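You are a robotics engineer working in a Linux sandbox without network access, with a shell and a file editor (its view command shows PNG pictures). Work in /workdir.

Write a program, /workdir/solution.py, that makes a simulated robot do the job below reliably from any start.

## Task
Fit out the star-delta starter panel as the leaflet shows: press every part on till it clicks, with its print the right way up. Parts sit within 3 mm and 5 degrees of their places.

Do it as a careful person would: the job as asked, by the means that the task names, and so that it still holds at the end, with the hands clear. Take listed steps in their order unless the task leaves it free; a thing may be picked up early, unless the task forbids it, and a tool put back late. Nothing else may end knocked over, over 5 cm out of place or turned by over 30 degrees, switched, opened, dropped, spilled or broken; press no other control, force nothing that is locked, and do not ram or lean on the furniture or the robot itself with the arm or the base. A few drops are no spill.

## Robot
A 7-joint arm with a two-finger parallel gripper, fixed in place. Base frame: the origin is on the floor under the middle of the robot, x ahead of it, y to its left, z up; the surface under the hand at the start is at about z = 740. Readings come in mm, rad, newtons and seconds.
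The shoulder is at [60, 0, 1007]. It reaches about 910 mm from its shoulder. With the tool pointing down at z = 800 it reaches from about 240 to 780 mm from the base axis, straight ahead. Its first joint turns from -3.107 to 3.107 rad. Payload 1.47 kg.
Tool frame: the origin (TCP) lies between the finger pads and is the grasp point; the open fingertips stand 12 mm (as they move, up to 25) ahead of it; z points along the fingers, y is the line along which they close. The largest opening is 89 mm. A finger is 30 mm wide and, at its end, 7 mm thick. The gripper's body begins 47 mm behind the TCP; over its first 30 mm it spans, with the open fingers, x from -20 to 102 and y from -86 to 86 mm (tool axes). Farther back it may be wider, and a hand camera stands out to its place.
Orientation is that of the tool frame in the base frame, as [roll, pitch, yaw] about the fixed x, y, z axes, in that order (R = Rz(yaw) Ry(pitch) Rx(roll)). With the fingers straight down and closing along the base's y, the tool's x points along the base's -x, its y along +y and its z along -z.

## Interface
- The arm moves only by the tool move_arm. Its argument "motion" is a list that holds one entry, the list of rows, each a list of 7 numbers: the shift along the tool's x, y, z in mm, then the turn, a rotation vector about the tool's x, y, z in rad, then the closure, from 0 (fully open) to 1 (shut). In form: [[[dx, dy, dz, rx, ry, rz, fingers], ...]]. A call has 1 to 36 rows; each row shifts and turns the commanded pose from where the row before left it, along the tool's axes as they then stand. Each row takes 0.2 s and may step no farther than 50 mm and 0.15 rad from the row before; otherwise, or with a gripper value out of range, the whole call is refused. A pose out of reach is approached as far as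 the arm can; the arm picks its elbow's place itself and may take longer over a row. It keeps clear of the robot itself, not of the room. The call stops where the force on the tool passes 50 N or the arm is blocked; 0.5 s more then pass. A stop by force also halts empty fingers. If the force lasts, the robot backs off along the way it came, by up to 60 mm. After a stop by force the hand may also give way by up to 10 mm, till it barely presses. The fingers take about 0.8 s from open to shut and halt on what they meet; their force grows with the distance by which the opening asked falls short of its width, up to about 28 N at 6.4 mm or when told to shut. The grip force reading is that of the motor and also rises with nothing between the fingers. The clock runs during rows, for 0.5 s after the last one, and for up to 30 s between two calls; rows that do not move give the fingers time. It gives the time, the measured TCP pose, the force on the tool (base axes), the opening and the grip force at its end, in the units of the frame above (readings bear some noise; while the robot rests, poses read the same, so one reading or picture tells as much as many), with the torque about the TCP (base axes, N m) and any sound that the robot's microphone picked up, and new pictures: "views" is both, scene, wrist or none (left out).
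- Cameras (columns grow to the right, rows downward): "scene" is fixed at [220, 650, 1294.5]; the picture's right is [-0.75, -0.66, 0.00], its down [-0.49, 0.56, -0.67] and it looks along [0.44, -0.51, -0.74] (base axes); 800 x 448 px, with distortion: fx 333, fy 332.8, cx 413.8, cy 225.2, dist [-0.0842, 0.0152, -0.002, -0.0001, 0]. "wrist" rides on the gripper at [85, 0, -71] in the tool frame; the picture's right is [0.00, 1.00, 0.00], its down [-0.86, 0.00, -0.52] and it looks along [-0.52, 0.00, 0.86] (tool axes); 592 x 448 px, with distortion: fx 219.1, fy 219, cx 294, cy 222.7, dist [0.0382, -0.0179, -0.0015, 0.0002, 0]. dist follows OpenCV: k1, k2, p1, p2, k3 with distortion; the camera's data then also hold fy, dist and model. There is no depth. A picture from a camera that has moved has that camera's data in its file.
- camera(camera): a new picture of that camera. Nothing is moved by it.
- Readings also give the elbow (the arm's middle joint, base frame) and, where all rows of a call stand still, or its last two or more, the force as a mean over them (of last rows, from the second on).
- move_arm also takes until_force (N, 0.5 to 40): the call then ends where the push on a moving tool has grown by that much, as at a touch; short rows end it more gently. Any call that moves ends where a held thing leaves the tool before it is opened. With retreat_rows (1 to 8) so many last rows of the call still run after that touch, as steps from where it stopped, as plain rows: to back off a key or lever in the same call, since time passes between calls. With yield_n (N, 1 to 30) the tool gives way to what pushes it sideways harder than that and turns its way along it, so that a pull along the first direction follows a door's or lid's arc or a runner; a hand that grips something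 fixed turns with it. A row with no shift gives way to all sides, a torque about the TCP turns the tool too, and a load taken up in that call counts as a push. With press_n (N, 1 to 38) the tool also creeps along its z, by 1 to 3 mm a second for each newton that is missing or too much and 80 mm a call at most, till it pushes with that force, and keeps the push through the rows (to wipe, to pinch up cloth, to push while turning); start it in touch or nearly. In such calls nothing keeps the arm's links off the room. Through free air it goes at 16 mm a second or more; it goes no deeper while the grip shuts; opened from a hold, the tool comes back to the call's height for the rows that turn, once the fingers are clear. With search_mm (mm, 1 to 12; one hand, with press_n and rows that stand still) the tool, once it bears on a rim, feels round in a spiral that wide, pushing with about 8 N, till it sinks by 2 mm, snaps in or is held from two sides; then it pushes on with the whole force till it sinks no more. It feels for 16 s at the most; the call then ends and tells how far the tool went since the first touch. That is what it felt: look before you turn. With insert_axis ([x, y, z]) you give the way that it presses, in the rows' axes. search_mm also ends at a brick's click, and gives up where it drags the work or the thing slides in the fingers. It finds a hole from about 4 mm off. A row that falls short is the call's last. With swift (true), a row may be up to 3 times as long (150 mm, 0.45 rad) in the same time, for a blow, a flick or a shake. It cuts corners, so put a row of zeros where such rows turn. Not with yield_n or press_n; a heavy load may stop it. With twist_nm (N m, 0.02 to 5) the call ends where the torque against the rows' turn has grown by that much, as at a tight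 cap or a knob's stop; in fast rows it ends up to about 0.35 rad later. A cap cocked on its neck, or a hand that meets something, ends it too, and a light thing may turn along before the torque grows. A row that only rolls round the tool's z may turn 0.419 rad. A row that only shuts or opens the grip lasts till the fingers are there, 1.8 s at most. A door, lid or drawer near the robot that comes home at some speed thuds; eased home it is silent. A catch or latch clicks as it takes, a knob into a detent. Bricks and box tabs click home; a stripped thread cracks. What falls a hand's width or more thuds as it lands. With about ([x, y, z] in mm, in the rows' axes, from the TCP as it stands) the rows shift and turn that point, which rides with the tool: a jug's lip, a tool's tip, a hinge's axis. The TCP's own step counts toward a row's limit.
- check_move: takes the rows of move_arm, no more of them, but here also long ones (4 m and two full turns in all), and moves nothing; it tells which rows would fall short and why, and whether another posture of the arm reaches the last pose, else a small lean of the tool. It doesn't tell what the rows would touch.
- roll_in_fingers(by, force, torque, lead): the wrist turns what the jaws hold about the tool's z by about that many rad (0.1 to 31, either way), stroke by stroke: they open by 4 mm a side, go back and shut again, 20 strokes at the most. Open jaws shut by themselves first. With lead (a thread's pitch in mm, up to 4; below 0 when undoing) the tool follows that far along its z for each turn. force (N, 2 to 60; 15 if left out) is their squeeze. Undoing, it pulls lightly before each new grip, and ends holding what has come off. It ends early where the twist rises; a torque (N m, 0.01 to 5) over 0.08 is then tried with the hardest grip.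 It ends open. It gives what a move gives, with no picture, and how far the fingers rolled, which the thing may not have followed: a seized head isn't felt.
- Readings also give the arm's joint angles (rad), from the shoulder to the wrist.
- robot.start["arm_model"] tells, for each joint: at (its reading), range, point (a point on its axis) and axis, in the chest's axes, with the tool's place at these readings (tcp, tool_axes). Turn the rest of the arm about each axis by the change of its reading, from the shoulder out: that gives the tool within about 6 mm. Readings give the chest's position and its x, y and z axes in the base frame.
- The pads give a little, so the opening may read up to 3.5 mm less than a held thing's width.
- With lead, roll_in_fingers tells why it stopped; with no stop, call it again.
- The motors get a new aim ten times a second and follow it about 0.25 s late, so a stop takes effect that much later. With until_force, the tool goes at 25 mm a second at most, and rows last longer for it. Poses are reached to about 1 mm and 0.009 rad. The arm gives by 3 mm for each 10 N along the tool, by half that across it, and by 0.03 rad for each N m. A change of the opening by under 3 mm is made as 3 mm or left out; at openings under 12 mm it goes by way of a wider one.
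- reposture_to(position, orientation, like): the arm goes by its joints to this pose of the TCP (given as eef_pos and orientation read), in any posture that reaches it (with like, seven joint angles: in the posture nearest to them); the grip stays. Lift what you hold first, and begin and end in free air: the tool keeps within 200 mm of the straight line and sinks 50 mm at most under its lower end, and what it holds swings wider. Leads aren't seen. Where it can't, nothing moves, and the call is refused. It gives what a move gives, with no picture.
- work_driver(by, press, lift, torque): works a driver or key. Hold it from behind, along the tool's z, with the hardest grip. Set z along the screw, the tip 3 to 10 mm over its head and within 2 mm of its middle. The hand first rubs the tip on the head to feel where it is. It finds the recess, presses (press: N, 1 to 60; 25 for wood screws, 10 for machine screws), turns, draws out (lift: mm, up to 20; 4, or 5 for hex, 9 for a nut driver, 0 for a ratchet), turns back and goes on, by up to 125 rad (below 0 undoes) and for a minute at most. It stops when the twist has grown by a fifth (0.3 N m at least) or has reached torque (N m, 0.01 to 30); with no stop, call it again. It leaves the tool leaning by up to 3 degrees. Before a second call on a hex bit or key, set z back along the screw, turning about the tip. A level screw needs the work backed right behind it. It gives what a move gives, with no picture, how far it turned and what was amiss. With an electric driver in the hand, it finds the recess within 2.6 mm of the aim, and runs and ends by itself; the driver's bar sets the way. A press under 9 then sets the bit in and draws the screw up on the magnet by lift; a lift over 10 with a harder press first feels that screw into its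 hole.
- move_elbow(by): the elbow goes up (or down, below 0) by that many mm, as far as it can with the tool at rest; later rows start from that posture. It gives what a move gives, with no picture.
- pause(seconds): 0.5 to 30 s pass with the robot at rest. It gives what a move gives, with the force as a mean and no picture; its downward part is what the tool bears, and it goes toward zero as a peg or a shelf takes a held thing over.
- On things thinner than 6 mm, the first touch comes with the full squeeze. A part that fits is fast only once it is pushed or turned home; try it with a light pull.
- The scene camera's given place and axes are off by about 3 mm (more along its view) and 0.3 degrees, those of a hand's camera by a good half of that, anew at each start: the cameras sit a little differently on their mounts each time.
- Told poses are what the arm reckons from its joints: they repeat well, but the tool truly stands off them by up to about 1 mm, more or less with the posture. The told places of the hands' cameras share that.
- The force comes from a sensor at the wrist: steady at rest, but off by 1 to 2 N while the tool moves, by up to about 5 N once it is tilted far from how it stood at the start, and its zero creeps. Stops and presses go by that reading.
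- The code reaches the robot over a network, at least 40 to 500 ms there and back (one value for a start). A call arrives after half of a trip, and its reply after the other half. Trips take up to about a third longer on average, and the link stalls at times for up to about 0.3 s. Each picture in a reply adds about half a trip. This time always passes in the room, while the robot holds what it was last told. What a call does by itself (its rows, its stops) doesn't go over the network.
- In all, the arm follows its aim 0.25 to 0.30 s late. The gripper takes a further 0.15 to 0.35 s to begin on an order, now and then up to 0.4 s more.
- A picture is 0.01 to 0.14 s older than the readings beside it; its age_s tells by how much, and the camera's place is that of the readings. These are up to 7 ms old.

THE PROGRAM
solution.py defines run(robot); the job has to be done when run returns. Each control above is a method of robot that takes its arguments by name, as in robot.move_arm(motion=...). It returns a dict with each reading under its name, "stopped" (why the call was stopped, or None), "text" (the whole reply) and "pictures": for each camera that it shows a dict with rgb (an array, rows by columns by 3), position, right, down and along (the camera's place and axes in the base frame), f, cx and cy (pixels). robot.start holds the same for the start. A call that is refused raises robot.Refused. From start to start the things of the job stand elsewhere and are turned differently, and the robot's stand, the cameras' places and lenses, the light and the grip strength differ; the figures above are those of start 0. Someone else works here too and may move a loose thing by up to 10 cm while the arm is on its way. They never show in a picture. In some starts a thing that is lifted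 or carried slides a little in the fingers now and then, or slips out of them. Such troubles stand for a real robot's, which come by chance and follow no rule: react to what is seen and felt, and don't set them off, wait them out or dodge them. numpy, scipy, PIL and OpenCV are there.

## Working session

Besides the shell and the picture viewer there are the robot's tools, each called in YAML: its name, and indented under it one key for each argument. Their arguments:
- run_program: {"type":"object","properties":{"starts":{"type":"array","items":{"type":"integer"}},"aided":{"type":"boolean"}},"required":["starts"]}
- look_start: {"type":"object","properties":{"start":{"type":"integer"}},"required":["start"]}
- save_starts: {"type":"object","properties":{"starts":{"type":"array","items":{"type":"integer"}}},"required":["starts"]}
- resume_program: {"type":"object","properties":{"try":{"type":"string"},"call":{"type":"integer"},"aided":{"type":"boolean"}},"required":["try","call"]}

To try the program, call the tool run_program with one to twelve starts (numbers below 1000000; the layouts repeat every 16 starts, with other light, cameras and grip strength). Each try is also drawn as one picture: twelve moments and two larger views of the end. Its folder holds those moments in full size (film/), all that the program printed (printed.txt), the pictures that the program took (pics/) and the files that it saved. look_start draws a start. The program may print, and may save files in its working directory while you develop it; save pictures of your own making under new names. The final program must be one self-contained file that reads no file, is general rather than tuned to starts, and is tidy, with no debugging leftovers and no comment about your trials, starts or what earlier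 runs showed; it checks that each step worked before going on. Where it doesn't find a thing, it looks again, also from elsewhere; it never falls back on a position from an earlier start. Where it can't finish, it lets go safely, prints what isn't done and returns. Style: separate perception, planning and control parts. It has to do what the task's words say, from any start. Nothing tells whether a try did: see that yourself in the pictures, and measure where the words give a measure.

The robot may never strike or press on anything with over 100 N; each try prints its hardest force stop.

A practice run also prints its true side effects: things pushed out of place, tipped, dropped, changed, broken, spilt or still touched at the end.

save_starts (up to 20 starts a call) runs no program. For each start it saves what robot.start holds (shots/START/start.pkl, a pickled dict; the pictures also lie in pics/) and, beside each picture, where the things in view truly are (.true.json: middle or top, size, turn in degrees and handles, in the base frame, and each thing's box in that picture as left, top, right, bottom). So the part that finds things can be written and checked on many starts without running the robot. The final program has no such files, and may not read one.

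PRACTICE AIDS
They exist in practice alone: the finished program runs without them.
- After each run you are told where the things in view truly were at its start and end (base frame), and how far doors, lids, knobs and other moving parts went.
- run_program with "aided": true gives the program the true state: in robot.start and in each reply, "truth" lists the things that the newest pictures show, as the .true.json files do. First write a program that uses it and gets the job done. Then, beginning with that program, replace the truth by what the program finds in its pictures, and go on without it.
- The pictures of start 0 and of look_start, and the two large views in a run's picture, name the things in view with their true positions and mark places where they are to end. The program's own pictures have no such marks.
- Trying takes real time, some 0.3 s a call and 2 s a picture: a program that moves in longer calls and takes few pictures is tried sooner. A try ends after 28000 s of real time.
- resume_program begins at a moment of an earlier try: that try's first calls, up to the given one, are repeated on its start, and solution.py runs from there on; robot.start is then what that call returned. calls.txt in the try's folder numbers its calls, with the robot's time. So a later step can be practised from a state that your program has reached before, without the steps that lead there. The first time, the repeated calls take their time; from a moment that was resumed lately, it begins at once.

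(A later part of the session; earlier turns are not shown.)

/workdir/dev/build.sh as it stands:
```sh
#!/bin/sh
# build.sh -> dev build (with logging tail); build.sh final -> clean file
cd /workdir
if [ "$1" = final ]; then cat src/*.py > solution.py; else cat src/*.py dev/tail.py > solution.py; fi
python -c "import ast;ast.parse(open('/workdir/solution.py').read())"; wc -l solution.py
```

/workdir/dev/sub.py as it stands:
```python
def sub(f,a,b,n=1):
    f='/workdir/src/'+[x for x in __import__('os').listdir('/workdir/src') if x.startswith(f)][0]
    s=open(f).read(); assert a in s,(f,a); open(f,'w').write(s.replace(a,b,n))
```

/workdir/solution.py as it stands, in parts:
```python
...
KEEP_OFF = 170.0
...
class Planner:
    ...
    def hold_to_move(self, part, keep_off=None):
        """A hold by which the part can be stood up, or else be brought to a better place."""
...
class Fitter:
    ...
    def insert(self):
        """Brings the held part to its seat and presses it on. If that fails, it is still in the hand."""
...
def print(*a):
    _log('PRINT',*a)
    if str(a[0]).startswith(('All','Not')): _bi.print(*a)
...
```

```bash
cd /workdir && cat src/46_planner.py src/48_lookouts.py
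```

```text
# ======================================================================
# Planning: where to take a part, where to put it, and the way there
# ======================================================================

HOVER = 85.0
LONGEST_STRETCH = 644.0
JOINT_MARGINS = np.array([0.2, 0.15, 0.2, 0.12, 0.2, 0.15, 0.2])
# The empty hand passes over any part that may have been moved. A part is carried low, so that it can't fall far.
STRAY_HEIGHT, CARRY_HEIGHT = 60.0, 12.0
EDGE_MARGIN = 110.0
KEEP_OFF = 170.0
LONGEST_DROP = 10.0
WORKING_RADII = (290.0, 660.0)
# The directions of a part that may end upward when it is put down, best first.
RESTS = ([Z], [X, -X], [Y, -Y, -Z])
# Detours: by how much the hand rises first, and how far it is then drawn in toward the robot.
DETOURS = ((0, 0), (30, 0), (60, 0), (100, 0), (150, 0), (100, 0.35), (150, 0.7), (200, 1))
# Low ways: how closely the tool keeps to an even arc round the robot, and how far that arc bulges and
# winds for its length.
LOW_WAYS = (*itertools.product((1,), (0, 0.15, -0.15, 0.35, -0.35, 0.6), (0, 0.15, -0.15)), (0.5, 0, 0), (0, 0, 0))


@dataclass
class Hold:
    """A part and the tool's pose in its frame.

    up is the part's direction that is to be up when it is put down, away from the point keep_off.
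    """
    part: Part
    frame: np.ndarray
    width: float
    opening: float
    up: np.ndarray = None
    keep_off: np.ndarray = None
    mounts: bool = False
    landmarks: Landmarks = None

    def settle(self, tool, gap):
        """Takes on the tool's pose once the fingers have shut. Flat pads square and centre the part."""
        error = inverse(self.part.pose @ self.frame) @ tool
        if self.square:
            error = shift(error[0, 3], 0, error[2, 3]) @ turn(Y * turn_vector(error))
        else:
            self.width = round(gap)
        self.frame = self.frame @ error

    @property
    def square(self):
        """Whether the pads lie flat on two faces."""
        return np.abs(self.frame[:3, 1]).max() > 0.99

    @property
    def for_mounting(self):
        """Whether the fingers come from the part's top, as they have to for pressing it on."""
        return (self.frame[2, 2] < -np.cos(0.1) and abs(self.frame[1, 1]) > 0.9
                and abs(self.width - self.part.width) < 1
                and abs(self.frame[2, 3] - tip_reach(self.width) - self.part.tip_height) < 6)


def crowding(gaps):
    return np.where(gaps < 0, np.inf, 0.9 * (1 - np.maximum(gaps, 0) / AMPLE) ** 2)


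class Planner:
    def __init__(self, chain, scene):
        self.chain, self.scene = chain, scene
        self.failures = []

    def room(self, without=None):
        return Room([ROBOT_FOOT, *self.scene.obstacles(without)])

    def airspace(self, hold, openings):
        """The room for the travel of the hand with a hold, or else of the empty hand at some openings."""
        if hold is None:
            boxes = np.concatenate([hand_boxes(opening) for opening in openings])
            return Airspace([ROBOT_FOOT, *self.scene.obstacles()], [(np.eye(4), boxes)], BENCH_Z + STRAY_HEIGHT)
        body = [(np.eye(4), hand_boxes(hold.width)), (inverse(hold.frame), hold.part.shape.boxes)]
        return Airspace([ROBOT_FOOT, *self.scene.obstacles(hold.part)], body, BENCH_Z + CARRY_HEIGHT)

    def headroom(self, hold, tool):
        """How far above a tool pose a held part is free for travel."""
        lift = self.airspace(hold, ()).headroom(tool[None])[0]
        return lift if np.isfinite(lift) else HOVER

    def future(self, without):
        """The other parts as they will stand on the panel."""
        return [Thing(part.name, part.shape, part.place) for part in self.scene.parts
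                if part is not without and part.host is self.scene.panel]

    def shun(self, tool):
        """Notes a tool pose at which something went wrong, so that others are preferred."""
        self.failures.append(tool)

    @contextlib.contextmanager
    def shunning(self, tool):
        """Shuns a tool pose if a mishap comes about on the way to it."""
        try:
            yield
        except Mishap:
            self.shun(tool)
            raise

    def is_shunned(self, tools):
        """For each pose: how often something went wrong there."""
        counts = np.zeros(len(tools))
        for failure in self.failures:
            counts += ((np.linalg.norm((tools - failure)[:, :3, 3], axis=1) < 30)
                       & ((tools * failure)[:, :3, :3].sum((1, 2)) > 2.8))
        return counts

    def strain(self, tools, room):
        """How awkward it is for the arm to come down to each pose; endless where it can't."""
        above, met = self.chain.plain_postures(backed(tools, HOVER))
        joints, also_met = self.chain.solve(tools, above, 10)
        costs, able = np.zeros(len(tools)), met & also_met & (np.abs(joints - above).max(1) < 0.7)
        for postures in (above, joints):
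            places, points, _ = self.chain.place(postures)
            margin = (np.minimum(postures - self.chain.low, self.chain.high - postures) - JOINT_MARGINS).min(1)
            stretch = np.linalg.norm(points[:, 5] - SHOULDER, axis=1)
            gaps = room.arm_clearance(places, points)
            able &= (margin > 0) & (stretch < LONGEST_STRETCH) & (gaps > 5)
            costs += (0.4 * np.maximum(0.5 - margin, 0) + np.maximum(stretch - 610, 0) / 120
                      + np.maximum(35 - gaps, 0) / 100 + 0.1 * np.abs(postures[:, 2]))
        return np.where(able, costs + self.is_shunned(tools), np.inf)

    @staticmethod
    def hand_costs(tools, hold, room):
        """How crowded the hand is at each pose, both open and shut, and on a slanting way to it."""
        gaps = np.minimum(*(room.clearance(tools, hand_boxes(gap)) for gap in (hold.width, hold.opening)))
        return crowding(np.minimum(gaps, room.clearance_above(tools, hand_boxes(hold.opening))))

    def picks(self, part, place, families, room):
        """The best hold of each family that the arm can take on the part at a place, as (cost, hold), best first."""
        itself = Room([Thing("", part.shape, place, 0)])
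        found = []
        for grasps in families:
            tools = place @ grasps.frames
            costs = grasps.costs + self.hand_costs(tools, grasps, room)
            for height in (0, 12, 28) if np.abs(place[2, :3]).max() < 0.99 else (0,):
                costs[itself.clearance(backed(tools, height), hand_boxes(grasps.opening), 3) < 1.5] = np.inf
            costs[bottoms(tools, hand_boxes(grasps.width)) < BENCH_Z + 1] = np.inf
            if np.isfinite(costs.min()):
                found.append((costs.min(), Hold(part, grasps.frames[costs.argmin()], grasps.width, grasps.opening)))
        if not found:
            return []
        strains = self.strain(np.array([place @ hold.frame for _, hold in found]), room)
        return sorted(((cost + strain, hold) for (cost, hold), strain in zip(found, strains) if np.isfinite(strain)),
                      key=lambda pick: pick[0])

    def seat_grasps(self, part, room):
        """The mounting holds, with the costs that they have at the part's seat."""
        for grasps in mounting_grasps(part):
            tools = part.place @ grasps.frames
            gaps = np.minimum(*(room.clearance(tools, hand_boxes(gap)) for gap in (grasps.width, grasps.opening)))
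            grasps.costs += 0.2 * crowding(gaps) + self.strain(tools, room)
            yield grasps

    def next_picks(self, part, place, room):
        """The picks that get on with a part at a place: to mount it if it stands, else to stand it up."""
        if place[2, 2] > 0.98:
            return self.picks(part, place, self.seat_grasps(part, room), room)
        return self.picks(part, place, moving_grasps(part.shape, [place[2, :3], Z]), room)

    def inset(self, points):
        """How far points lie inside the bench's edge."""
        bench = self.scene.bench
        return (bench.shape.most - np.abs(carry(inverse(bench.pose), points)))[:, :2].min(1)

    def free_spots(self, near, room, count=24):
        """Roomy places on the bench, those near a point first."""
        bench = self.scene.bench
        points = carry(bench.pose, mesh(*(spaced(60 - half, half - 60, 20) for half in bench.shape.most[:2]), (5,)))
        points = points[(radius_of(points) > WORKING_RADII[0]) & (radius_of(points) < WORKING_RADII[1])]
        merit = np.minimum(room.distances(points).min(1), 85) - 0.04 * np.linalg.norm(points - near, axis=1)
        merit -= 0.6 * np.maximum(EDGE_MARGIN - self.inset(points), 0)
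        for failure in self.failures:
            merit -= 40 * (np.linalg.norm(points[:, :2] - failure[:2, 3], axis=1) < 70)
        spots = []
        while len(spots) < count and np.isfinite(merit.max()):
            spots.append(points[merit.argmax()])
            merit[np.linalg.norm(points - spots[-1], axis=1) < 35] = -np.inf
        return spots

    def put(self, hold):
        """The cost of the best place to put a held part down, and that place; endless if it is a dead end.

        A part that is moved out of its turn keeps off a point, and off the room that the other parts will need.
        """
        part, rotation = hold.part, facing_up(hold.up)
        room = self.room(without=part)
        spots = self.free_spots(part.middle, room)
        if hold.keep_off is not None:
            room = Room([ROBOT_FOOT, *self.scene.obstacles(part), *self.future(part)])
            spots = [spot for spot in self.free_spots(part.middle, room, 40)
                     if np.linalg.norm(spot - hold.keep_off) > KEEP_OFF]
        turns = [turn(Z * angle)[:3, :3] @ rotation for angle in np.radians(np.arange(0, 360, 22.5))]
        places = np.array([resting(part.shape, each, spot) for spot in spots for each in turns]).reshape(-1, 4, 4)
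        drop = max(0.0, BENCH_Z + 1 - bottoms(places[:1] @ hold.frame, hand_boxes(hold.width)).min(initial=np.inf))
        places = raised(places, drop)
        tools = places @ hold.frame
        way = np.linalg.norm(places[:, :3, 3] - part.middle, axis=1)
        way += np.linalg.norm(places[:, :3, 3] - self.scene.panel.pose[:3, 3], axis=1)
        way += 6 * np.maximum(EDGE_MARGIN - self.inset(places[:, :3, 3]), 0)
        costs = (self.hand_costs(tools, hold, room) + way / 1500
                 + crowding((room.clearance(places, part.shape.boxes, 3 * AMPLE + 4) - 4) / 3))
        order = np.argsort(costs)[:min(80, np.isfinite(costs).sum())]
        if len(order) == 0 or drop > LONGEST_DROP:
            return np.inf, None
        costs, places = costs[order] + self.strain(tools[order], room), places[order]
        order = np.argsort(costs)[:min(8, np.isfinite(costs).sum())]
        for index in order:
            if hold.up[2] < -0.5 or self.next_picks(part, raised(places[index], -drop), room):
                return costs[index], places[index]
        return np.inf, places[order[0]] if len(order) else None

    def place_for(self, hold):
        """Where to put a part that is in the hand: the planned way up, or else as it has come to sit."""
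        toward_wrist = -hold.frame[:3, 2]
        sides = sorted(itertools.chain(*RESTS), key=lambda side: -side @ toward_wrist)
        for hold.up in (hold.up, *sides[:2], toward_wrist):
            _, place = self.put(hold)
            if place is not None:
                return place
        return None

    def hold_to_move(self, part, keep_off=None):
        """A hold by which the part can be stood up, or else be brought to a better place."""
        room, now = self.room(without=part), part.pose[2, :3]
        same = np.round(now) if np.abs(now).max() > 0.98 else None
        tiers = [[(up, moving_grasps(part.shape, [now, up])) for up in ups] for ups in RESTS]
        if same is not None:
            tiers.append([(same, skewed(moving_grasps(part.shape, [now]), part.shape, now, angle))
                          for angle in (0.3, -0.3)])
        for tier in tiers:
            plans = []
            for up, families in tier:
                for cost, hold in self.picks(part, part.pose, families, room):
                    if len(plans) >= 3 or plans and cost + 0.4 > min(total for total, _ in plans):
                        break
                    hold.up, hold.keep_off = up, keep_off
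                    put_cost, _ = self.put(hold)
                    if np.isfinite(put_cost):
                        plans.append((cost + put_cost, hold))
            if plans:
                return min(plans, key=lambda plan: plan[0])[1]
        return None

    def next_hold(self, part):
        """The hold that gets on with a part: to mount it, to move it, or to move another out of its way."""
        for other in self.scene.loose:
            if other is not part and self.scene.panel.spans(other.middle) and not other.in_seat:
                hold = self.hold_to_move(other, self.scene.panel.pose[:3, 3])
                if hold is not None:
                    return hold
        for _, hold in self.next_picks(part, part.pose, self.room(without=part)) if part.upright else []:
            hold.up, hold.mounts = Z, True
            return hold
        ways = {other: np.linalg.norm(other.middle - part.middle) for other in self.scene.loose if other is not part}
        holds = itertools.chain([self.hold_to_move(part)], (self.hold_to_move(other, part.middle) for other
                                                            in sorted(ways, key=ways.get) if ways[other] < KEEP_OFF - 10))
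        return next((hold for hold in holds if hold is not None), None)

    def would_be_cut_off(self, part):
        """Whether the hand could no longer get at a part once the panel is full."""
        room = Room([ROBOT_FOOT, self.scene.panel, *self.future(part)])
        return not (self.next_picks(part, part.pose, room)
                    or self.picks(part, part.pose, moving_grasps(part.shape, [part.pose[2, :3]]), room))

    def is_clear(self, hold, place):
        """Whether there is room for the hand while it holds the part at a place."""
        tool = (place @ hold.frame)[None]
        return (np.isfinite(self.hand_costs(tool, hold, self.room(without=hold.part))[0])
                and bottoms(tool, hand_boxes(hold.width))[0] > BENCH_Z + 0.5)

    def vantage(self, tool):
        """A pose to look from: this one, or one so far toward the robot that it is free and within reach."""
        room, bearing = self.room(), bearing_of(tool[:3, 3])
        tools = np.array([shift(-way * np.cos(bearing), -way * np.sin(bearing)) @ tool for way in range(0, 400, 40)])
        joints, able = self.chain.plain_postures(tools)
        places, points, _ = self.chain.place(joints)
        able &= np.linalg.norm(points[:, 5] - SHOULDER, axis=1) < LONGEST_STRETCH - 15
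        able &= np.minimum(room.clearance(tools, hand_boxes(FULL_OPENING), 30), room.arm_clearance(places, points)) > 25
        return tools[able.argmax()] if able.any() else None

    def low_route(self, joints, goal, space):
        """Tool poses that lead to a goal, low and well inside the bench's edge; and the posture to be taken there."""
        end, met = self.chain.plain_postures(goal[None])
        postures = self._postures([joints, end[0]], 0.5)
        arc = self.chain.place(postures)[0]
        ends, count = arc[[0, -1], :3, 3], len(arc)
        bearings, radii = np.linspace(*bearing_of(ends), count), np.linspace(*radius_of(ends), count)
        waves = np.linalg.norm(ends[1] - ends[0]) * np.sin(np.outer(np.linspace(0, np.pi, count), (1, 2)))
        options = []
        for pull, *bends in LOW_WAYS if met[0] else ():
            even = SHOULDER[:2] + (radii + waves @ bends)[:, None] * np.c_[np.cos(bearings), np.sin(bearings)]
            tools = arc.copy()
            tools[:, :2, 3] += pull * (even - arc[:, :2, 3])
            heights = tools[:, 2, 3] + space.headroom(tools)
            if not np.isfinite(heights).all():
                continue
            heights[[0, -1]] = np.maximum(heights[[0, -1]], ends[:, 2])
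            ramp = -12.0 * np.maximum(np.abs(np.arange(-14, 15)) - 1, 0)
            tools[:, 2, 3] = ndimage.grey_dilation(heights, structure=ramp, mode="nearest")
            bounces = 1.5 * (space.heights(tools) + CARRY_HEIGHT)
            risks = np.exp(-self.inset(tools[:, :3, 3]) / bounces) + (bounces / 450) ** 2
            options.append((risks @ np.maximum(np.linalg.norm(np.gradient(tools[:, :3, 3], axis=0), axis=1), 20), tools))
        for _, tools in sorted(options, key=lambda option: option[0]):
            if self._can_follow(tools, postures, space):
                return [*tools[:-1:2], tools[-1], goal], end[0]
        return None

    def route(self, joints, goal, space):
        """Tool poses that lead to a goal along a line of postures; and the posture to be taken there."""
        end, met = self.chain.plain_postures(goal[None])
        if not met[0]:
            return None
        ends = np.array([joints, end[0]])
        tools = self.chain.place(ends)[0]
        hubs = np.array([[0, -0.25, 0, 1.75, 0, 1.6, 0.0]] * 2)
        hubs[:, 0], hubs[:, 6] = bearing_of(tools[:, :3, 3]), ends[:, 6]
        options = []
        for lift, share in DETOURS:
            tops = self.chain.solve(raised(tools, lift), ends, 12)[0]
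            knots = [tops[0], *(tops + share * (hubs - tops)), tops[1]]
            gap = self._least_gap(knots, space)
            options.append((gap, [ends[0], *knots, ends[1]]))
            if gap >= TRAVEL_CLEARANCE:
                break
        gap, knots = max(options, key=lambda option: option[0])
        return ([*self.chain.place(self._postures(knots, 1))[0][1:-1], goal], end[0]) if gap > 0 else None

    def swing(self, joints, goal, space):
        """For going to a goal by the joints: how far to rise first, and the posture that far above the goal."""
        tool = self.chain.place(joints[None])[0]
        for lift in (0, 25, 50, 100, 160):
            start, able = self.chain.solve(raised(tool, lift), joints[None], 12)
            end, met = self.chain.plain_postures(raised(goal[None], lift))
            if able[0] and met[0] and self._least_gap(np.linspace(start[0], end[0], 4), space) > 8:
                return lift, end[0]
        return 0, None

    def _can_follow(self, tools, postures, space):
        """Whether the arm can take a row of poses smoothly, near these postures and clear of the room."""
        postures, met = self.chain.solve(tools, postures, 12)
        places, points, _ = self.chain.place(postures)
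        return (met.all() and np.abs(np.diff(postures, axis=0)).max() < 0.25
                and np.linalg.norm(points[:, 5] - SHOULDER, axis=1).max() < LONGEST_STRETCH
                and space.arm_clearance(places, points).min() > 12)

    def _least_gap(self, knots, space):
        """The least gap of the hand and the arm on the way through some postures."""
        places, points, _ = self.chain.place(np.concatenate([self._postures(knots, 0.5), knots]))
        return min(space.gaps(places).min(), space.arm_clearance(places, points).min())

    def _postures(self, knots, rows):
        """Postures on straight lines through the knots, about so many rows of motion apart."""
        fine = np.concatenate([np.linspace(*pair, 16) for pair in itertools.pairwise(knots)])
        tools = self.chain.place(fine)[0]
        steps = [max(np.linalg.norm((first - second)[:3, 3]) / 40, turn_angle(first, second) / 0.125)
                 for first, second in itertools.pairwise(tools)]
        lengths = np.r_[0, np.cumsum(steps)]
        marks = np.linspace(0, lengths[-1], int(lengths[-1] / rows) + 2)
        return np.column_stack([np.interp(marks, lengths, column) for column in fine.T])


# ======================================================================
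# Planning: where to look from
# ======================================================================

def survey_poses(round_index, side):
    """Two arcs of tool poses high over the bench, begun on the left (1) or right (-1). Each round differs."""
    bearings = side * np.radians(np.arange(90, -91, -30) + (0, 15, -12)[round_index % 3])
    inner, outer = (((400, 0.0), (560, 0.49)), ((320, -0.1), (620, 0.55)), ((450, -0.2), (520, 0.7)))[round_index % 3]
    return [pointing_down((SHOULDER[0] + radius * np.cos(bearing), radius * np.sin(bearing), BENCH_Z + 300),
                          bearing, tilt)
            for (radius, tilt), arc in ((inner, bearings), (outer, bearings[::-1])) for bearing in arc]


def panel_lookouts(panel, height):
    """Tool poses over the panel, turned both ways as for mounting."""
    return [panel.pose @ pointing_down((x, y, height), heading)
            for heading, places in ((0, ((-70, -50), (50, 30))), (np.pi, ((70, -50), (-50, 30)))) for x, y in places]


def lookouts(point, round_index):
    """Tool poses from which the camera sees the bench round a point, from four sides. Each round differs."""
    twist, height = ((0, 200), (0.35, 170), (-0.35, 230))[round_index % 3]
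    bearing, radius = bearing_of(point), max(radius_of(point), 300)
    middle = np.array([SHOULDER[0] + radius * np.cos(bearing), radius * np.sin(bearing), BENCH_Z + height])
    return [pointing_down(middle, bearing + twist + side) @ shift(x=40) for side in (-2.3, -0.8, 0.8, 2.3)]
```

```bash
cd /workdir && cat src/16_parts.py src/27_slide.py src/28_state.py src/60_arm.py
```

```text
# ======================================================================
# The job: the things on the bench, and the leaflet's steps
# ======================================================================

@dataclass(eq=False)
class Thing:
    """Something on the bench. The hand keeps a berth round it."""
    name: str
    shape: Shape
    pose: np.ndarray = None
    berth: float = 2.5

    def distance(self, points):
        return self.shape.distance(carry(inverse(self.pose), points))

    def spans(self, points):
        """Whether points lie over or under it."""
        return (np.abs(carry(inverse(self.pose), points)[..., :2]) < self.shape.most[:2]).all(-1)


@dataclass(eq=False)
class Part(Thing):
    """A part to be mounted.

    seat is its place on its host, which is the panel or another part. The
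    fingers take it along y with their tips at tip_height. A part with no
    lettering looks the same both ways up.
    """
    step: int = 0
    host: Thing = None
    seat: np.ndarray = None
    tip_height: float = 0.0
    lettering: Lettering = None
    print_votes: float = 0.0
    mounted: bool = False
    last_seen: np.ndarray = None

    def forget(self):
        self.last_seen, self.pose, self.print_votes = self.middle, None, 0.0

    @property
    def plugged(self):
        return isinstance(self.host, Part)

    @property
    def width(self):
        """Its width where the fingers take it for mounting."""
        return 2 * self.shape.solid_high[self.shape.solid_high[:, 2] > self.tip_height + 1, 1].max()

    @property
    def rim_height(self):
        """The height up to which it has that width."""
        return self.shape.solid_high[2 * self.shape.solid_high[:, 1] == self.width, 2].max()

    @property
    def place(self):
        return self.host.pose @ self.seat

    @property
    def middle(self):
        return carry(self.pose, self.shape.middle)

    @property
    def upright(self):
        return self.pose[2, 2] > 0.99

    @property
    def in_seat(self):
        """Whether it stands in its seat, the right way round, clicked or not."""
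        error = inverse(self.place) @ self.pose
        return np.hypot(*error[:2, 3]) < 3 and error[2, 3] < (9 if self.plugged else 4.5) and error[0, 0] > 0.996


def list_parts(panel):
    """The parts in the order of the leaflet's steps."""
    def on_rail(name, step, shape, rail, slot, tip_height, lettering=None):
        seat = shift(SLOTS[rail][slot][0], rail, RAIL_TOP - FOOT_HEIGHT)
        return Part(name, shape, step=step, host=panel, seat=seat, tip_height=tip_height, lettering=lettering)

    def plugged(name, shape, host, height, tip_height, lettering):
        return Part(name, shape, step=5, host=host, seat=shift(z=height), tip_height=tip_height, lettering=lettering)

    def breaker(name, width, slot):
        toggle = Lettering(72, ("", width - 8, (-13, -4), -1))
        return on_rail(name, 3, breaker_shape(width), FAR_RAIL, slot, 47, toggle)

    def base(name, step, paint, width, rail, slot):
        label = Lettering(28.5, ("", width - 11, (-17, -13), 1))
        return on_rail(name, step, base_shape(paint, width), rail, slot, 20, label)

    def contactor(name, shape, slot, rating, widths):
        lettering = Lettering(80, (rating, widths[0], (-17.5, -12.3), -1),
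                              ("1 L1  3 L2  5 L3  13", widths[1], (14.5, 17.6), -0.8))
        return on_rail(name, 4, shape, NEAR_RAIL, slot, 54, lettering)

    end_stop = end_stop_shape()
    small = contactor_shape(44.6, GREY, box(BLACK, 13, 9.5, (80, 80)))
    main = contactor("main contactor", contactor_shape(54.5, WHITE, box(BLUE, 23, 14, (80, 86))), 0,
                     "AC-3 25 A", (35, 41.5))
    timer_base = base("timer base", 3, BLACK, 39.7, FAR_RAIL, 2)
    relay_base = base("relay base", 4, BLUE, 29.8, NEAR_RAIL, 4)
    return [
        *[on_rail(f"{colour} terminal block", 2, terminal_shape(paint), FAR_RAIL, 4 + index, 34)
          for index, (colour, paint) in enumerate(TERMINAL_PAINTS.items())],
        on_rail("left end stop", 2, end_stop, FAR_RAIL, 3, 20),
        on_rail("right end stop", 2, end_stop, FAR_RAIL, 8, 20),
        breaker("three-pole breaker", 53.8, 0),
        breaker("control breaker", 18, 1),
        timer_base,
        main,
        contactor("delta contactor", small, 1, "AC-3 12 A", (32.3, 33)),
        contactor("star contactor", small, 2, "AC-3 12 A", (32.3, 33)),
        on_rail("overload relay", 4, overload_shape(), NEAR_RAIL, 3, 45, Lettering(69, ("", 36, (-17, -13), 1))),
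        relay_base,
        plugged("plug-in relay", relay_shape(), relay_base, 21, 16,
                Lettering(42.2, ("RELAY", 18, (0.8, 4.8), -1), ("220 V", 15, (-4.8, -0.8), -0.55))),
        plugged("plug-in timer", timer_shape(), timer_base, 21, 28,
                Lettering(60, ("TIMER  0 - 30 s", 30.5, (-20.6, -17.3), 1))),
        plugged("auxiliary block", auxiliary_shape(), main, 80, 5,
                Lettering(32, ("2 NO + 2 NC", 32.8, (-2.4, 2.4), 1))),
    ]


LEAFLET_LEAN = turn(X * np.radians(60))
LEAFLET_SHEET = Shape([box(MIXED, 426, (0, 304), (-3, 0), 0)], edge_step=6, face_count=1000)
LEAFLET_FOOT = Shape([box(MIXED, 426, (0, 190), (0, 2), 0)], edge_step=6)


# ======================================================================
# Perception: slides of a part in the fingers
# ======================================================================

class Landmarks:
    """The edges that a picture shows on a part as it is gripped, as points in the tool frame."""

    def __init__(self, view, part, others):
        view.expect([part])
        depth = np.where(view.depth < view.hand_depth, np.float32(view.depth), np.float32(FAR_AWAY))
        depth = np.where(depth < FAR_AWAY, depth, cv2.erode(depth, np.ones((5, 5), np.uint8)))
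        view.expect(others)
        ridges = view.ridges()
        rows, columns = np.nonzero((depth < view.depth) & (np.linalg.norm(ridges, axis=2) > 0.55))
        rows, columns = (indices[::len(indices) // 600 + 1] for indices in (rows, columns))
        rays = np.c_[columns, rows, np.ones(len(rows))] @ np.linalg.inv(view.lens).T
        camera = inverse(view.tool) @ view.frame
        self.points, self.ridges = carry(camera, rays * depth[rows, columns, None]), ridges[rows, columns]
        self.matrix = view.lens @ inverse(camera)[:3]

    def _pixels(self, points, slides):
        """Where points show after each slide: along the tool's x and z, and about its y through their middle."""
        matrix = np.float32(self.matrix @ shift(*points.mean(0)))
        x, y, z = np.float32(points - points.mean(0)).T
        across, ahead, angle = np.float32(slides).T[..., None]
        x, z = np.cos(angle) * x + np.sin(angle) * z + across, np.cos(angle) * z - np.sin(angle) * x + ahead
        columns, rows, depth = (row[0] * x + row[2] * z + (row[1] * y + row[3]) for row in matrix)
        return columns / depth, rows / depth

    def follow(self, view, tolerance):
        """The slide since the last picture, as a pose change in the tool frame; None unless it passes so many px."""
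        shown = view.shows(carry(view.tool, self.points), 4)
        if shown.sum() < 80:
            return None
        points, wanted, ridges = self.points[shown], self.ridges[shown], view.ridges()

        def scores(slides):
            found = (cv2.remap(ridges, *self._pixels(points, batch), cv2.INTER_LINEAR)
                     for batch in np.array_split(slides, len(slides) // 2000 + 1))
            return np.concatenate([each.reshape(len(each), -1) @ wanted.ravel() for each in found]) / (wanted ** 2).sum()

        still = np.zeros((1, 3))
        if scores(still)[0] > 0.72:
            return None
        slides = mesh(spaced(-14, 14, 0.8), spaced(-10, 20, 0.8), spaced(-0.45, 0.45, 0.05))
        for step in (0.5, 0.25, 0.12, 0.0):
            best = slides[scores(slides).argmax()]
            slides = best + mesh(*[np.arange(-3, 4)] * 3) * step * (1, 1, 0.04)
        way = np.hypot(*np.subtract(self._pixels(points, best[None]), self._pixels(points, still))).mean()
        if scores(best[None])[0] < scores(still)[0] + 0.15 or way < tolerance:
            return None
        change = shift(best[0], 0, best[1]) @ turned_about(np.eye(4), points.mean(0), Y * best[2])
        self.points = carry(change, self.points)
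        return change


# ======================================================================
# Perception: what is known of the bench
# ======================================================================

# How far a pose may be off, as shifts and turns: for a part that may lean on
# something, for one in its seat, and for the panel as the hand camera sees it.
LEANING = np.array([3.0, 3.0, 2.0, 0.06, 0.06, 0.1])
SEATED = np.array([2.0, 2.0, 1.0, 0.03, 0.03, 0.03])
AS_SEEN = np.array([2.0, 2.0, 1.0, 0.003, 0.003, 0.006])
FAIR_FIT, GOOD_FIT, PLAUSIBLE = 0.45, 0.66, 0.6
SAME_PLACE = 4.0
CLEAR_PRINT = 0.25
REVIEW_RANGE = 190.0


class Scene:
    def __init__(self):
        self.mount, self.gain = np.eye(4), np.ones(3)
        self.bench, self.leaflet = None, []
        self.panel = Thing("panel", panel_shape(), berth=1.0)
        self.parts = list_parts(self.panel)

    @property
    def loose(self):
        return [part for part in self.parts if part.pose is not None and not part.mounted]

    @property
    def lost(self):
        return [part for part in self.parts if part.pose is None]

    def obstacles(self, without=None):
        return [thing for thing in (self.panel, *self.leaflet, *self.parts)
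                if thing.pose is not None and thing is not without]

    def background(self, without=None):
        return [self.bench, *self.obstacles(without)]

    def view(self, picture, tool, opening):
        view = View(picture, tool, opening, self.mount, self.gain)
        self.gain = view.gain
        return view

    def find_fixtures(self, views):
        """Finds the bench, the panel and the leaflet. Tells whether they were seen."""
        self.bench = find_bench(views)
        if self.bench is None:
            return False
        for view in views:
            view.expect([self.bench])
        self.panel.pose = find_panel(self.panel.shape, views)
        if self.panel.pose is None:
            return False
        self.calibrate(views, views)
        if fit_edges(self.panel.shape, self.panel.pose, views)[1] < 0.65:
            self.panel.pose = None
            return False
        self.follow_leaflet(views)
        return True

    def follow_leaflet(self, views):
        """Finds the leaflet behind the panel, or finds it anew: it stands loose, and a falling part can shove it."""
        for view in views:
            view.expect([thing for thing in self.background() if thing not in self.leaflet])
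        guess = self.leaflet[0].pose if self.leaflet else self.panel.pose @ shift(y=240) @ LEAFLET_LEAN
        frame = find_leaflet(guess, views)
        self.leaflet = [Thing("leaflet", LEAFLET_SHEET, frame, 4),
                        Thing("leaflet's foot", LEAFLET_FOOT, frame @ inverse(LEAFLET_LEAN), 2)]

    def calibrate(self, panel_views, views):
        self.mount = fit_mount(self.panel, panel_views, self.mount)
        for view in views:
            view.set_mount(self.mount)
            view.expect([self.bench, self.panel])

    def find_lost(self, views):
        while self.lost and find_parts(self.lost, self.background(), views):
            pass

    def find_near(self, point, views):
        """Forgets the parts that have left their places round a point, and finds lost ones that lie there."""
        for part in self.loose:
            if np.linalg.norm(part.middle - point) < FALL_RANGE:
                for view in views:
                    view.expect(self.background(without=part))
                showing = [view for view in views if shown_share(part.shape, part.pose, view) > 0.6]
                if showing and np.mean([likeness(part.shape, part.pose, view) for view in showing]) < 0.45:
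                    part.forget()
        while self.lost:
            kinds = {part.shape: part for part in reversed(self.lost)}
            fits = [(*find_fallen(shape, point, self.background(), views), part) for shape, part in kinds.items()]
            frame, score, part = max(fits, key=lambda fit: fit[1])
            if score < PLAUSIBLE:
                break
            part.pose = frame if part.lettering or frame[:3, 0] @ part.place[:3, 0] > 0 else frame @ HALF_TURN
        self.find_lost(views)

    def odd_places(self, views):
        """Where lost parts may lie that don't rest on the bench."""
        for view in views:
            view.expect(self.background())
        return [self.panel.pose[:3, 3], *odd_spots(self.bench, views)[:3]]

    def refit(self, view, part, doubt=False):
        """A loose part's pose as a picture has it: the former one if it is hidden, None if it is not there.

        In doubt, the other ways in which it could lie are tried as well.
        """
        view.expect(self.background(without=part))
        if shown_share(part.shape, part.pose, view) < 0.4:
            return part.pose
        frame, quality = fit_widely(part.shape, part.pose, [view], np.eye(3), 14, 0.3, ON_BENCH)
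        if self.panel.distance(carry(frame, part.shape.face_point)).min() < 1:
            frame, share = fit_edges(part.shape, frame, [view], LEANING, reaches=(3, 2, 2))
            quality = merit(part.shape, frame, share, [view])
        elif doubt:
            rival, rival_quality = look_alike(part.shape, frame, view)
            if rival_quality > quality + 0.05 and displacement(part.shape, frame, rival @ HALF_TURN) > SAME_PLACE:
                frame, quality, part.print_votes = rival, rival_quality, 0.0
        stayed = displacement(part.shape, part.pose, frame) < SAME_PLACE
        return frame if quality > (FAIR_FIT if stayed else GOOD_FIT) else None

    def review(self, view, target):
        """Fits a part and its neighbours anew, and forgets those that are no longer there."""
        point = target.middle
        for part in sorted(self.loose, key=lambda part: np.linalg.norm(part.middle - point)):
            if np.linalg.norm(part.middle - point) > REVIEW_RANGE:
                break
            frame = self.refit(view, part, doubt=part is target)
            if frame is not None:
                part.pose = frame
            elif part is target or likeness(part.shape, part.pose, view) < 0.3:
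                part.forget()

    def read_print(self, view, part):
        """Adds what a picture tells of a part's print. Turns its pose round, and tells so, if it was mistaken."""
        if part.lettering is None:
            return False
        view.expect(self.obstacles(without=part))
        part.print_votes += print_score(part.lettering, part.pose, view)
        if part.print_votes >= 0:
            return False
        part.pose, part.print_votes = part.pose @ HALF_TURN, -part.print_votes
        return True

    def place_as_seen(self, view, part):
        """A part's place in this picture, so that errors of the arm and the camera drop out."""
        view.expect([other for other in self.parts if other.pose is not None])
        frame, _ = fit_edges(self.panel.shape, self.panel.pose, [view], AS_SEEN, reaches=(3, 2, 2))
        return frame @ inverse(self.panel.pose) @ part.place

    def faults(self, views):
        """What the pictures of the panel show to be wrong with mounted parts."""
        found = {}
        for part in self.parts:
            if not part.mounted:
                continue
            for view in views:
                view.expect(self.background(without=part))
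            showing = [view for view in views if shown_share(part.shape, part.pose, view) > 0.2]
            if not showing:
                continue
            frame, _ = fit_edges(part.shape, part.pose, showing, SEATED, reaches=(4, 3, 2))
            if max(likeness(part.shape, frame, view) for view in showing) < 0.3:
                found[part] = "is not in its place"
            elif part.lettering and sum(print_score(part.lettering, frame, view) for view in views) < -CLEAR_PRINT:
                found[part] = "is upside down"
        return found


# ======================================================================
# Control: the arm
# ======================================================================

ROWS_PER_CALL = 36
MOST_PRESS = 38


class Mishap(Exception):
    """A step did not go as planned."""


class Arm:
    """The robot, commanded by tool poses in the base frame. aim is the pose that it was last told."""

    def __init__(self, robot):
        self.robot = robot
        self.opening = FULL_OPENING
        self.clicks = 0
        self.offset, self.normal, self.pull = np.zeros(3), np.diag([0, 0, 0, 0.03, 0.03, 0.03]), np.zeros(6)
        self._read(robot.start)
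        self.aim = self.tool

    def _read(self, reply):
        self.reply = reply
        rotation, position = Rotation.from_euler("xyz", reply["orientation"]).as_matrix(), np.array(reply["eef_pos"])
        if "wrist" in reply.get("pictures", {}):
            self._learn_offset(rotation, reply["pictures"]["wrist"]["position"] - position)
        self.tool = pose(rotation, position + self.offset)
        self.joints = np.array(reply["joint angles"], float)
        self.gap = float(reply["finger_gap"])
        sounds = [line for line in reply.get("text", "").splitlines() if line.startswith("heard")]
        self.clicks += any(word in line for line in sounds for word in ("snap", "click"))

    def _learn_offset(self, rotation, to_camera):
        """Fits the steady offset of the tool's readings against the told places of its camera, which rides on it."""
        rows = np.c_[rotation, np.eye(3)]
        self.normal, self.pull = self.normal + rows.T @ rows, self.pull + rows.T @ to_camera
        self.offset = np.linalg.solve(self.normal, self.pull)[3:]

    def _row(self, start, end):
        step = inverse(start) @ end
        return [*map(float, step[:3, 3]), *map(float, turn_vector(step)), 1 - self.opening / FULL_OPENING]

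    def move(self, goals, step=48.0, rest=0, picture=False, **options):
        """Goes straight from pose to pose, then rests for some rows. Tells whether it got to the last pose."""
        poses = [self.aim]
        for goal in goals:
            poses += between(poses[-1], goal, step, 0.145)
        poses += poses[-1:] * rest
        rows = [self._row(*pair) for pair in itertools.pairwise(poses)]
        for first in range(0, len(rows), ROWS_PER_CALL):
            last = min(first + ROWS_PER_CALL, len(rows))
            if picture and last == len(rows):
                options["views"] = "wrist"
            try:
                self._read(self.robot.move_arm(motion=[rows[first:last]], **options))
            except self.robot.Refused as refusal:
                raise Mishap(f"a move was refused: {refusal}") from refusal
            if self.reply["stopped"] or "out of reach" in self.reply["text"]:
                self.aim = self.tool
                return False
            aim = poses[last]
            astray = np.linalg.norm((aim - self.tool)[:3, 3]) > 1.5 or turn_angle(aim, self.tool) > 0.012
            self.aim = blend(aim, self.tool, 1.0 if astray else 0.4)
        return True

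    def press(self, force, **options):
        """Pushes downward with a force."""
        held = min(force, MOST_PRESS)
        if self.move([], rest=6, press_n=held, **options):
            self.aim = shift(*held * self._give()) @ self.tool
            if force > held:
                self.nudge(shift(*force * self._give()) @ self.tool)

    def _give(self):
        """How far the aim lies beyond the tool for each newton of a downward push: lower, and nearer to the robot."""
        bearing, radius = bearing_of(self.tool[:3, 3]), radius_of(self.tool[:3, 3])
        return -np.array([0.18 * np.cos(bearing), 0.18 * np.sin(bearing), 0.16 + 0.0008 * radius])

    def nudge(self, aim):
        """Changes the aim of a tool that bears on something."""
        if self.move([aim], step=2):
            self.aim = aim

    def ease_off(self):
        self.move([self.tool], step=6)

    def set_opening(self, opening, picture=False):
        self.opening = float(opening)
        self.move([], rest=1, picture=picture)

    def swing(self, goal, joints):
        """Goes by the joints to a pose and posture. Tells whether it got there."""
        orientation = Rotation.from_matrix(goal[:3, :3]).as_euler("xyz")
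        try:
            self._read(self.robot.reposture_to(position=(goal[:3, 3] - self.offset).tolist(),
                                               orientation=orientation.tolist(), like=joints.tolist()))
        except self.robot.Refused:
            return False
        self.aim = self.tool
        return not self.reply["stopped"]

    def picture(self):
        """The hand camera's picture with the arm at rest."""
        if "wrist" not in self.reply.get("pictures", {}) or self.reply.get("stopped"):
            self.move([], rest=1, picture=True)
        return self.reply["pictures"]["wrist"]
```

```bash
cd /workdir && python - <<'E'
import sys; sys.path.insert(0,'dev')
from sub import sub
sub('27','''            return np.concatenate([each.reshape(len(each), -1) @ wanted.ravel() for each in found]) / (wanted ** 2).sum()
''','''            sums = np.concatenate([each.reshape(len(each), -1) @ wanted.ravel() for each in found])
            return sums / (wanted ** 2).sum()
''')
sub('46','''        holds = itertools.chain([self.hold_to_move(part)], (self.hold_to_move(other, part.middle) for other
                                                            in sorted(ways, key=ways.get) if ways[other] < KEEP_OFF - 10))
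''','''        neighbours = [other for other in sorted(ways, key=ways.get) if ways[other] < KEEP_OFF - 10]
        holds = itertools.chain([self.hold_to_move(part)],
                                (self.hold_to_move(other, part.middle) for other in neighbours))
''')
sub('46','''            options.append((risks @ np.maximum(np.linalg.norm(np.gradient(tools[:, :3, 3], axis=0), axis=1), 20), tools))
''','''            strides = np.maximum(np.linalg.norm(np.gradient(tools[:, :3, 3], axis=0), axis=1), 20)
            options.append((risks @ strides, tools))
''')
E
sh dev/build.sh final; awk 'length>120{print FILENAME": "FNR": "length}' solution.py
python - <<'E'
import ast,re,collections
s=open('/workdir/solution.py').read(); t=ast.parse(s)
words=collections.Counter(re.findall(r'[A-Za-z_]\w*',s))
names=set()
for n in ast.walk(t):
    if isinstance(n,(ast.FunctionDef,ast.ClassDef)): names.add(n.name)
    if isinstance(n,ast.Name) and isinstance(n.ctx,ast.Store): names.add(n.id)
    if isinstance(n,ast.Attribute) and isinstance(n.ctx,ast.Store): names.add(n.attr)
    if isinstance(n,ast.arg): names.add(n.arg)
print([n for n in names if words[n]<2])
E
grep -n -i -E "start [0-9]|trial|run [0-9]|debug|TODO|open\(|pickle|truth" solution.py; python -m pyflakes solution.py 2>&1 | head
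```

```text
2649 solution.py
[]
1152:    """Each pose after random trials, by ever smaller steps in mm, to match better; and its gain."""
1159:        trials = frames[:, None] @ changes.reshape(len(frames), -1, 4, 4)
1160:        gains = gains_of(shape, trials.reshape(-1, 4, 4), views).reshape(len(frames), -1)
1161:        frames = trials[np.arange(len(frames)), gains.argmax(1)]
python3.13: No module named pyflakes
```

```bash
cd /workdir && cat src/24_scene.py src/25_fallen.py src/26_print.py
```

```text
# ======================================================================
# Perception: the scene
# ======================================================================

MAP_STEP = 4.0
MAP_X, MAP_Y = np.arange(-450, 1150, MAP_STEP), np.arange(-1100, 1100, MAP_STEP)
MOUNT_SPREAD = np.array([2.0, 2.0, 3.0, 0.004, 0.004, 0.004])


def paint_map(views, paint, height):
    """How much each cell of the bench looks like a paint at that height, as a mean over the views."""
    points = mesh(MAP_X, MAP_Y, (height,))
    total, count = np.zeros(len(points)), np.zeros(len(points))
    for view in views:
        shown = np.flatnonzero(view.shows(points))
        total[shown] += LIKENESS[paint, 0][view.codes[view.cells(view.project(points[shown]))]]
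        count[shown] += 1
    return (total / np.maximum(count, 1)).reshape(len(MAP_X), len(MAP_Y))


def find_bench(views):
    """The green mat, as a rectangle."""
    mat = ndimage.binary_opening(paint_map(views, MAT, BENCH_Z) > 0.5, iterations=2)
    labels, _ = ndimage.label(mat)
    rows, columns = np.nonzero(mat & (np.bincount(labels.ravel())[labels] > 2000))
    if len(rows) == 0:
        return None
    middle, size, degrees = cv2.minAreaRect(np.float32(np.c_[MAP_X[rows], MAP_Y[columns]]))
    return Thing("bench", Shape([box(MAT, *size, (-30, 0))], edge_step=200),
                 shift(*middle, BENCH_Z) @ turn(Z * np.radians(degrees)))


def find_panel(shape, views):
    """The panel's pose, searched round the place with the most orange: its dividers."""
    orange = ndimage.uniform_filter(paint_map(views, ORANGE, BENCH_Z + 18), 60)
    row, column = np.unravel_index(ndimage.gaussian_filter(orange, 10).argmax(), orange.shape)
    frame = shift(MAP_X[row], MAP_Y[column], BENCH_Z)
    views = views_of(frame[:3, 3], views, 3)
    offsets = np.arange(-60, 61, 20)
    frame, _ = best_of(shape, frame, mesh(offsets, offsets, np.radians(np.arange(0, 180, 9))), views)
    frame, _ = max((climb(shape, frame @ turn(Z * flip), views, 8) for flip in (0, np.pi)), key=lambda f: f[1])
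    frame, share = fit_edges(shape, frame, views)
    return frame if share > 0.3 else None


def fit_mount(panel, views, mount):
    """Fits the panel's pose together with the camera's place on the hand, and gives the latter."""
    spread = np.r_[20, 20, 0.3, 1e-3, 1e-3, 0.1, MOUNT_SPREAD]
    for reach in (5, 4, 3, 2, 2):
        pivot = panel.pose[:3, 3]
        prior = np.r_[0, 0, pivot[2] - BENCH_Z, np.cross(Z, panel.pose[:3, 2])[:2], 0,
                      mount[:3, 3], turn_vector(mount)]
        normal, pull = np.diag(spread ** -2), -prior / spread ** 2
        for view in views:
            slopes, offsets, weights = edge_equations(panel.shape, panel.pose, view, reach, pivot)
            shifts, turns = slopes[:, :3], slopes[:, 3:] + np.cross(pivot - view.eye, slopes[:, :3])
            slopes = np.hstack([slopes, -shifts @ view.frame[:3, :3], -turns @ view.frame[:3, :3]])
            normal += slopes.T @ (slopes * weights[:, None])
            pull += slopes.T @ (weights * offsets)
        change = np.linalg.solve(normal, pull)
        panel.pose = shift(*change[:3]) @ turned_about(panel.pose, pivot, change[3:6])
        mount = mount @ shift(*change[6:9]) @ turn(change[9:])
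        for view in views:
            view.set_mount(mount)
    return mount


def find_leaflet(frame, views):
    """The pose of the leaflet's sheet, near a given one. What is expected shows up to the sheet's border."""
    shape = LEAFLET_SHEET
    near = [view for view in views if match(shape, frame[None], [view])[1][0] > 8000]
    if len(near) < 2:
        return frame
    offsets = np.arange(-150, 151, 30)
    frame, _ = best_of(shape, frame, mesh(offsets, offsets, np.radians(np.arange(-28, 29, 8))), near)
    frame, _ = climb(shape, frame, near, 12)
    front = np.flatnonzero((shape.edge_second[:, 2] > 0) & (shape.edge_point[:, 1] < 200))[::2]
    for step in (10, 4, 4, 1.5):
        frames = slid(frame, frame[:3, 3], step * mesh(*[np.arange(-4, 5)] * 3) / (1, 1, 300))
        contrast = np.zeros(len(frames))
        for view in views:
            inside, outside = ((shape.edge_point[front] + side * step * shape.edge_first[front])
                               @ frames[:, :3, :3].transpose(0, 2, 1) + frames[:, None, :3, 3] for side in (-1, 1))
            within, beyond = (np.float32(view.explained[view.cells(view.project(each))]) for each in (inside, outside))
            contrast += ((beyond - within) * view.shows(inside) * view.shows(outside)).sum(1)
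        frame = frames[contrast.argmax()]
    return frame


def odd_spots(bench, views):
    """The middles of patches of the bench where all views show something other than what is expected."""
    points = mesh(MAP_X, MAP_Y, (BENCH_Z + 7,))
    inside = np.flatnonzero((np.abs(carry(inverse(bench.pose), points)[:, :2]) < bench.shape.most[:2] - 4).all(1))
    best, count = np.zeros(len(points)), np.zeros(len(points))
    for view in views:
        shown = inside[view.shows(points[inside], 12)]
        cells = view.cells(view.project(points[shown]))
        best[shown] = np.maximum(best[shown], view.explained[cells] * view.plain[cells])
        count[shown] += view.plain[cells]
    odd = ((best < 0.4) & (count > 0)).reshape(len(MAP_X), len(MAP_Y))
    depth = ndimage.gaussian_filter(ndimage.distance_transform_edt(ndimage.binary_closing(odd)), 1.2)
    spots = []
    while depth.max() > 1.1 and len(spots) < 40:
        row, column = np.unravel_index(depth.argmax(), depth.shape)
        spots.append(np.array([MAP_X[row], MAP_Y[column], BENCH_Z + 15]))
        depth[np.hypot((MAP_X - MAP_X[row])[:, None], MAP_Y - MAP_Y[column]) < 50] = 0
    return spots


def guesses_at(spot, shapes, views):
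    """For each shape, its best pose on the bench near a spot and the gain of that pose."""
    places = np.array([(0, 0), (9, 0), (-9, 0), (0, 9), (0, -9)])
    moves = np.array([(x, y, angle) for x, y in places for angle in np.radians(np.arange(0, 360, 20))])
    rough = [(shape, *best_of(shape, resting(shape, rest, spot), moves, views))
             for shape in shapes for rest in shape.rests]
    highest = max(gain for _, _, gain in rough)
    guesses = {shape: (None, 0.0) for shape in shapes}
    for shape, frame, gain in rough:
        if gain > max(0.55 * highest, 0):
            frame, gain = climb(shape, frame, views)
            flipped = frame @ turn(Z * np.pi)
            flipped = resting(shape, flipped[:3, :3], carry(frame, shape.middle))
            guesses[shape] = max(guesses[shape], (frame, gain), best_of(shape, flipped, np.zeros((1, 3)), views),
                                 key=lambda guess: guess[1])
    return guesses


def agreement(thing, views):
    """How well the thing explains the views, from about 0.8 where it is to -1 over bare mat."""
    gain, area = match(thing.shape, thing.pose[None], views)
    return float(gain[0] / max(area[0], 100))


def find_parts(lost, known, views):
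    """Gives poses to the lost parts that rest on the bench. The first known things are the bench and the panel."""
    for view in views:
        view.expect(known)
    shapes = list(dict.fromkeys(part.shape for part in lost))
    spots = [(spot, views_of(spot, views)) for spot in odd_spots(known[0], views)]
    guesses = [guesses_at(spot, shapes, near) for spot, near in spots]
    gains = np.array([[guess[part.shape][1] for guess in guesses] for part in lost]).reshape(len(lost), -1)
    pairs = sorted(zip(*linear_sum_assignment(gains, maximize=True)), key=lambda pair: -gains[pair])
    found = []
    for row, column in pairs:
        part, near = lost[row], spots[column][1]
        frame, _ = guesses[column][part.shape]
        if frame is None or agreement(Thing("", part.shape, frame), near) < 0.2:
            continue
        points = carry(frame, part.shape.face_point)
        if known[1].spans(carry(frame, part.shape.middle)) or any(other.distance(points).min() < -4 for other in found):
            continue
        part.pose, _ = fit_edges(part.shape, frame, near, reaches=(2.5, 2, 2))
        found.append(part)
    return found


# ======================================================================
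# Perception: a part that has fallen, and may lie any way on anything
# ======================================================================

ANY_WAY = np.array([6.0, 6.0, 6.0, 0.2, 0.2, 0.2])
FALL_RANGE = 290.0


@cache
def all_turns():
    """Turns about 20 degrees apart, but for those a half turn about z away."""
    heights = spaced(-1, 1, 0.018)
    angles = np.c_[2.4 * np.arange(len(heights)), np.arccos(heights)]
    angles = [(*pair, yaw) for pair in angles for yaw in spaced(0, np.pi, 0.35)]
    return np.array([pose(rotation) for rotation in Rotation.from_euler("ZYZ", angles).as_matrix()])


def gaps_to(things, points):
    return np.min([thing.distance(points) for thing in things], 0)


def likely_middles(shape, point, known, views, count):
    """Places near a point where all views show the shape's paints rather than what is expected."""
    offsets = np.arange(-FALL_RANGE, FALL_RANGE, 6)
    points = mesh(point[0] + offsets, point[1] + offsets, BENCH_Z + np.arange(shape.size.min() / 2, 140, 6))
    points = points[known[0].spans(points)]
    paints = LIKENESS[np.unique(shape.face_paint)].max((0, 1))
    total, seen = np.zeros(len(points)), np.zeros(len(points))
    for view in views:
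        blur = 0.22 * np.median(shape.size) * view.lens[0, 0] / np.linalg.norm(view.eye - point)
        odd = cv2.GaussianBlur((paints[view.codes] - view.explained) * (view.hand_depth == FAR_AWAY), (0, 0), blur)
        shown = view.shows(points, 0)
        total += shown * odd[view.cells(view.project(points))]
        seen += shown
    best = np.argsort(-total / (seen + 1))[:8000]
    points, scores, middles = points[best], (total / (seen + 1))[best], []
    gaps = gaps_to(known, points)
    scores[(gaps < 0.35 * shape.size.min()) | (gaps > shape.radius)] = -np.inf
    for _ in range(count):
        middles.append(points[scores.argmax()])
        scores[np.linalg.norm((points - middles[-1]) / (1, 1, 1.5), axis=1) < 0.45 * shape.radius] = -np.inf
    return np.array(middles)


def jiggled(shape, frames, views, steps):
    """Each pose after random trials, by ever smaller steps in mm, to match better; and its gain."""
    random = np.random.default_rng(0)
    for step in steps:
        moves = step * random.normal(size=(len(frames), 32, 6)) * np.linspace(0, 1, 32)[:, None]
        changes = np.tile(np.eye(4), (moves.size // 6, 1, 1))
        changes[:, :3, :3] = Rotation.from_rotvec(moves[..., 3:].reshape(-1, 3) * 1.4 / shape.radius).as_matrix()
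        changes[:, :3, 3] = moves[..., :3].reshape(-1, 3) + shape.middle - changes[:, :3, :3] @ shape.middle
        trials = frames[:, None] @ changes.reshape(len(frames), -1, 4, 4)
        gains = gains_of(shape, trials.reshape(-1, 4, 4), views).reshape(len(frames), -1)
        frames = trials[np.arange(len(frames)), gains.argmax(1)]
    return frames, gains.max(1)


def unlike_best(shape, frames, gains, count):
    """The best poses that differ from each other."""
    corners = mesh(*zip(shape.least, shape.most)) @ frames[:, :3, :3].transpose(0, 2, 1) + frames[:, None, :3, 3]
    gains, chosen = gains.copy(), []
    while len(chosen) < count and np.isfinite(gains.max()):
        chosen.append(gains.argmax())
        gains[np.linalg.norm(corners - corners[chosen[-1]], axis=2).max(1) < 0.3 * shape.radius] = -np.inf
    return frames[chosen]


def plausibility(shape, frame, share, known, views):
    """The merit of a pose, less where it would float or be inside a known thing."""
    gap = gaps_to(known, carry(frame, shape.face_point)).min()
    return (merit(shape, frame, share, views) + 0.3 * agreement(Thing("", shape, frame), views)
            - 0.04 * max(-gap - 2, gap - 4, 0))


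def levelled(shape, frame):
    """The nearest pose in which the shape rests on the bench."""
    ups = [rest[2] * signs for rest in shape.rests for signs in ((1, 1, 1), (-1, -1, 1))]
    up = frame[:3, :3] @ max(ups, key=lambda up: up @ frame[2, :3])
    return resting(shape, facing_up(up) @ frame[:3, :3], carry(frame, shape.middle))


def find_fallen(shape, point, known, views):
    """The most plausible pose of a shape near a point, and its plausibility."""
    for view in views:
        view.expect(known)
    middles = likely_middles(shape, point, known, views, 12)
    frames = np.tile(all_turns() @ shift(*-shape.middle), (len(middles), 1, 1, 1))
    frames[..., :3, 3] += middles[:, None]
    frames = np.concatenate([unlike_best(shape, each, gains_of(shape, each, views), 12) for each in frames])
    frames, gains = jiggled(shape, frames, views, shape.radius * np.array([0.2, 0.17, 0.14, 0.12]))
    frames = unlike_best(shape, frames, gains, 24)
    frames, gains = jiggled(shape, np.concatenate([frames, frames @ HALF_TURN]), views, np.geomspace(5, 1, 10))
    fits = [fit_edges(shape, frame, views, ANY_WAY, reaches=(5, 4, 3, 2, 2))
            for frame in unlike_best(shape, frames, gains, 16)]
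    best, share = max(fits, key=lambda fit: plausibility(shape, *fit, known, views))
    squared = pose(levelled(shape, best)[:3, :3]) @ shift(*-shape.middle)
    fits = [(*fit_edges(shape, levelled(shape, best), views), 0.06), (best, share, 0),
            (*fit_edges(shape, shift(*carry(best, shape.middle)) @ squared, views, ANY_WAY), 0)]
    return max(((frame, plausibility(shape, frame, share, known, views) + bonus) for frame, share, bonus in fits),
               key=lambda fit: fit[1])


# ======================================================================
# Perception: which way up a print is
# ======================================================================

def print_score(lettering, frame, view):
    """From about 1 where a print stands as the pose has it, to -1 where it is upside down; 0 if it is hidden."""
    shown = view.shows(carry(frame, lettering.points), 1)
    shown &= shown[::-1]
    if shown.mean() < 0.7:
        return 0.0
    offsets = mesh(*[np.arange(-1.2, 1.3, 0.4)] * 2, (0,))
    colours = view.colours(view.project(carry(frame, lettering.points[shown] + offsets[:, None])))
    seen, tones = np.sqrt(np.maximum(colours @ (0.6, 0.4, 0), 0)), lettering.tones[shown]
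    seen, tones = unit(seen - seen.mean(1, keepdims=True)), unit(tones - tones.mean())
    return float(((seen @ tones).max() - (seen @ tones[::-1]).max()) / (1 - tones @ tones[::-1]))
```

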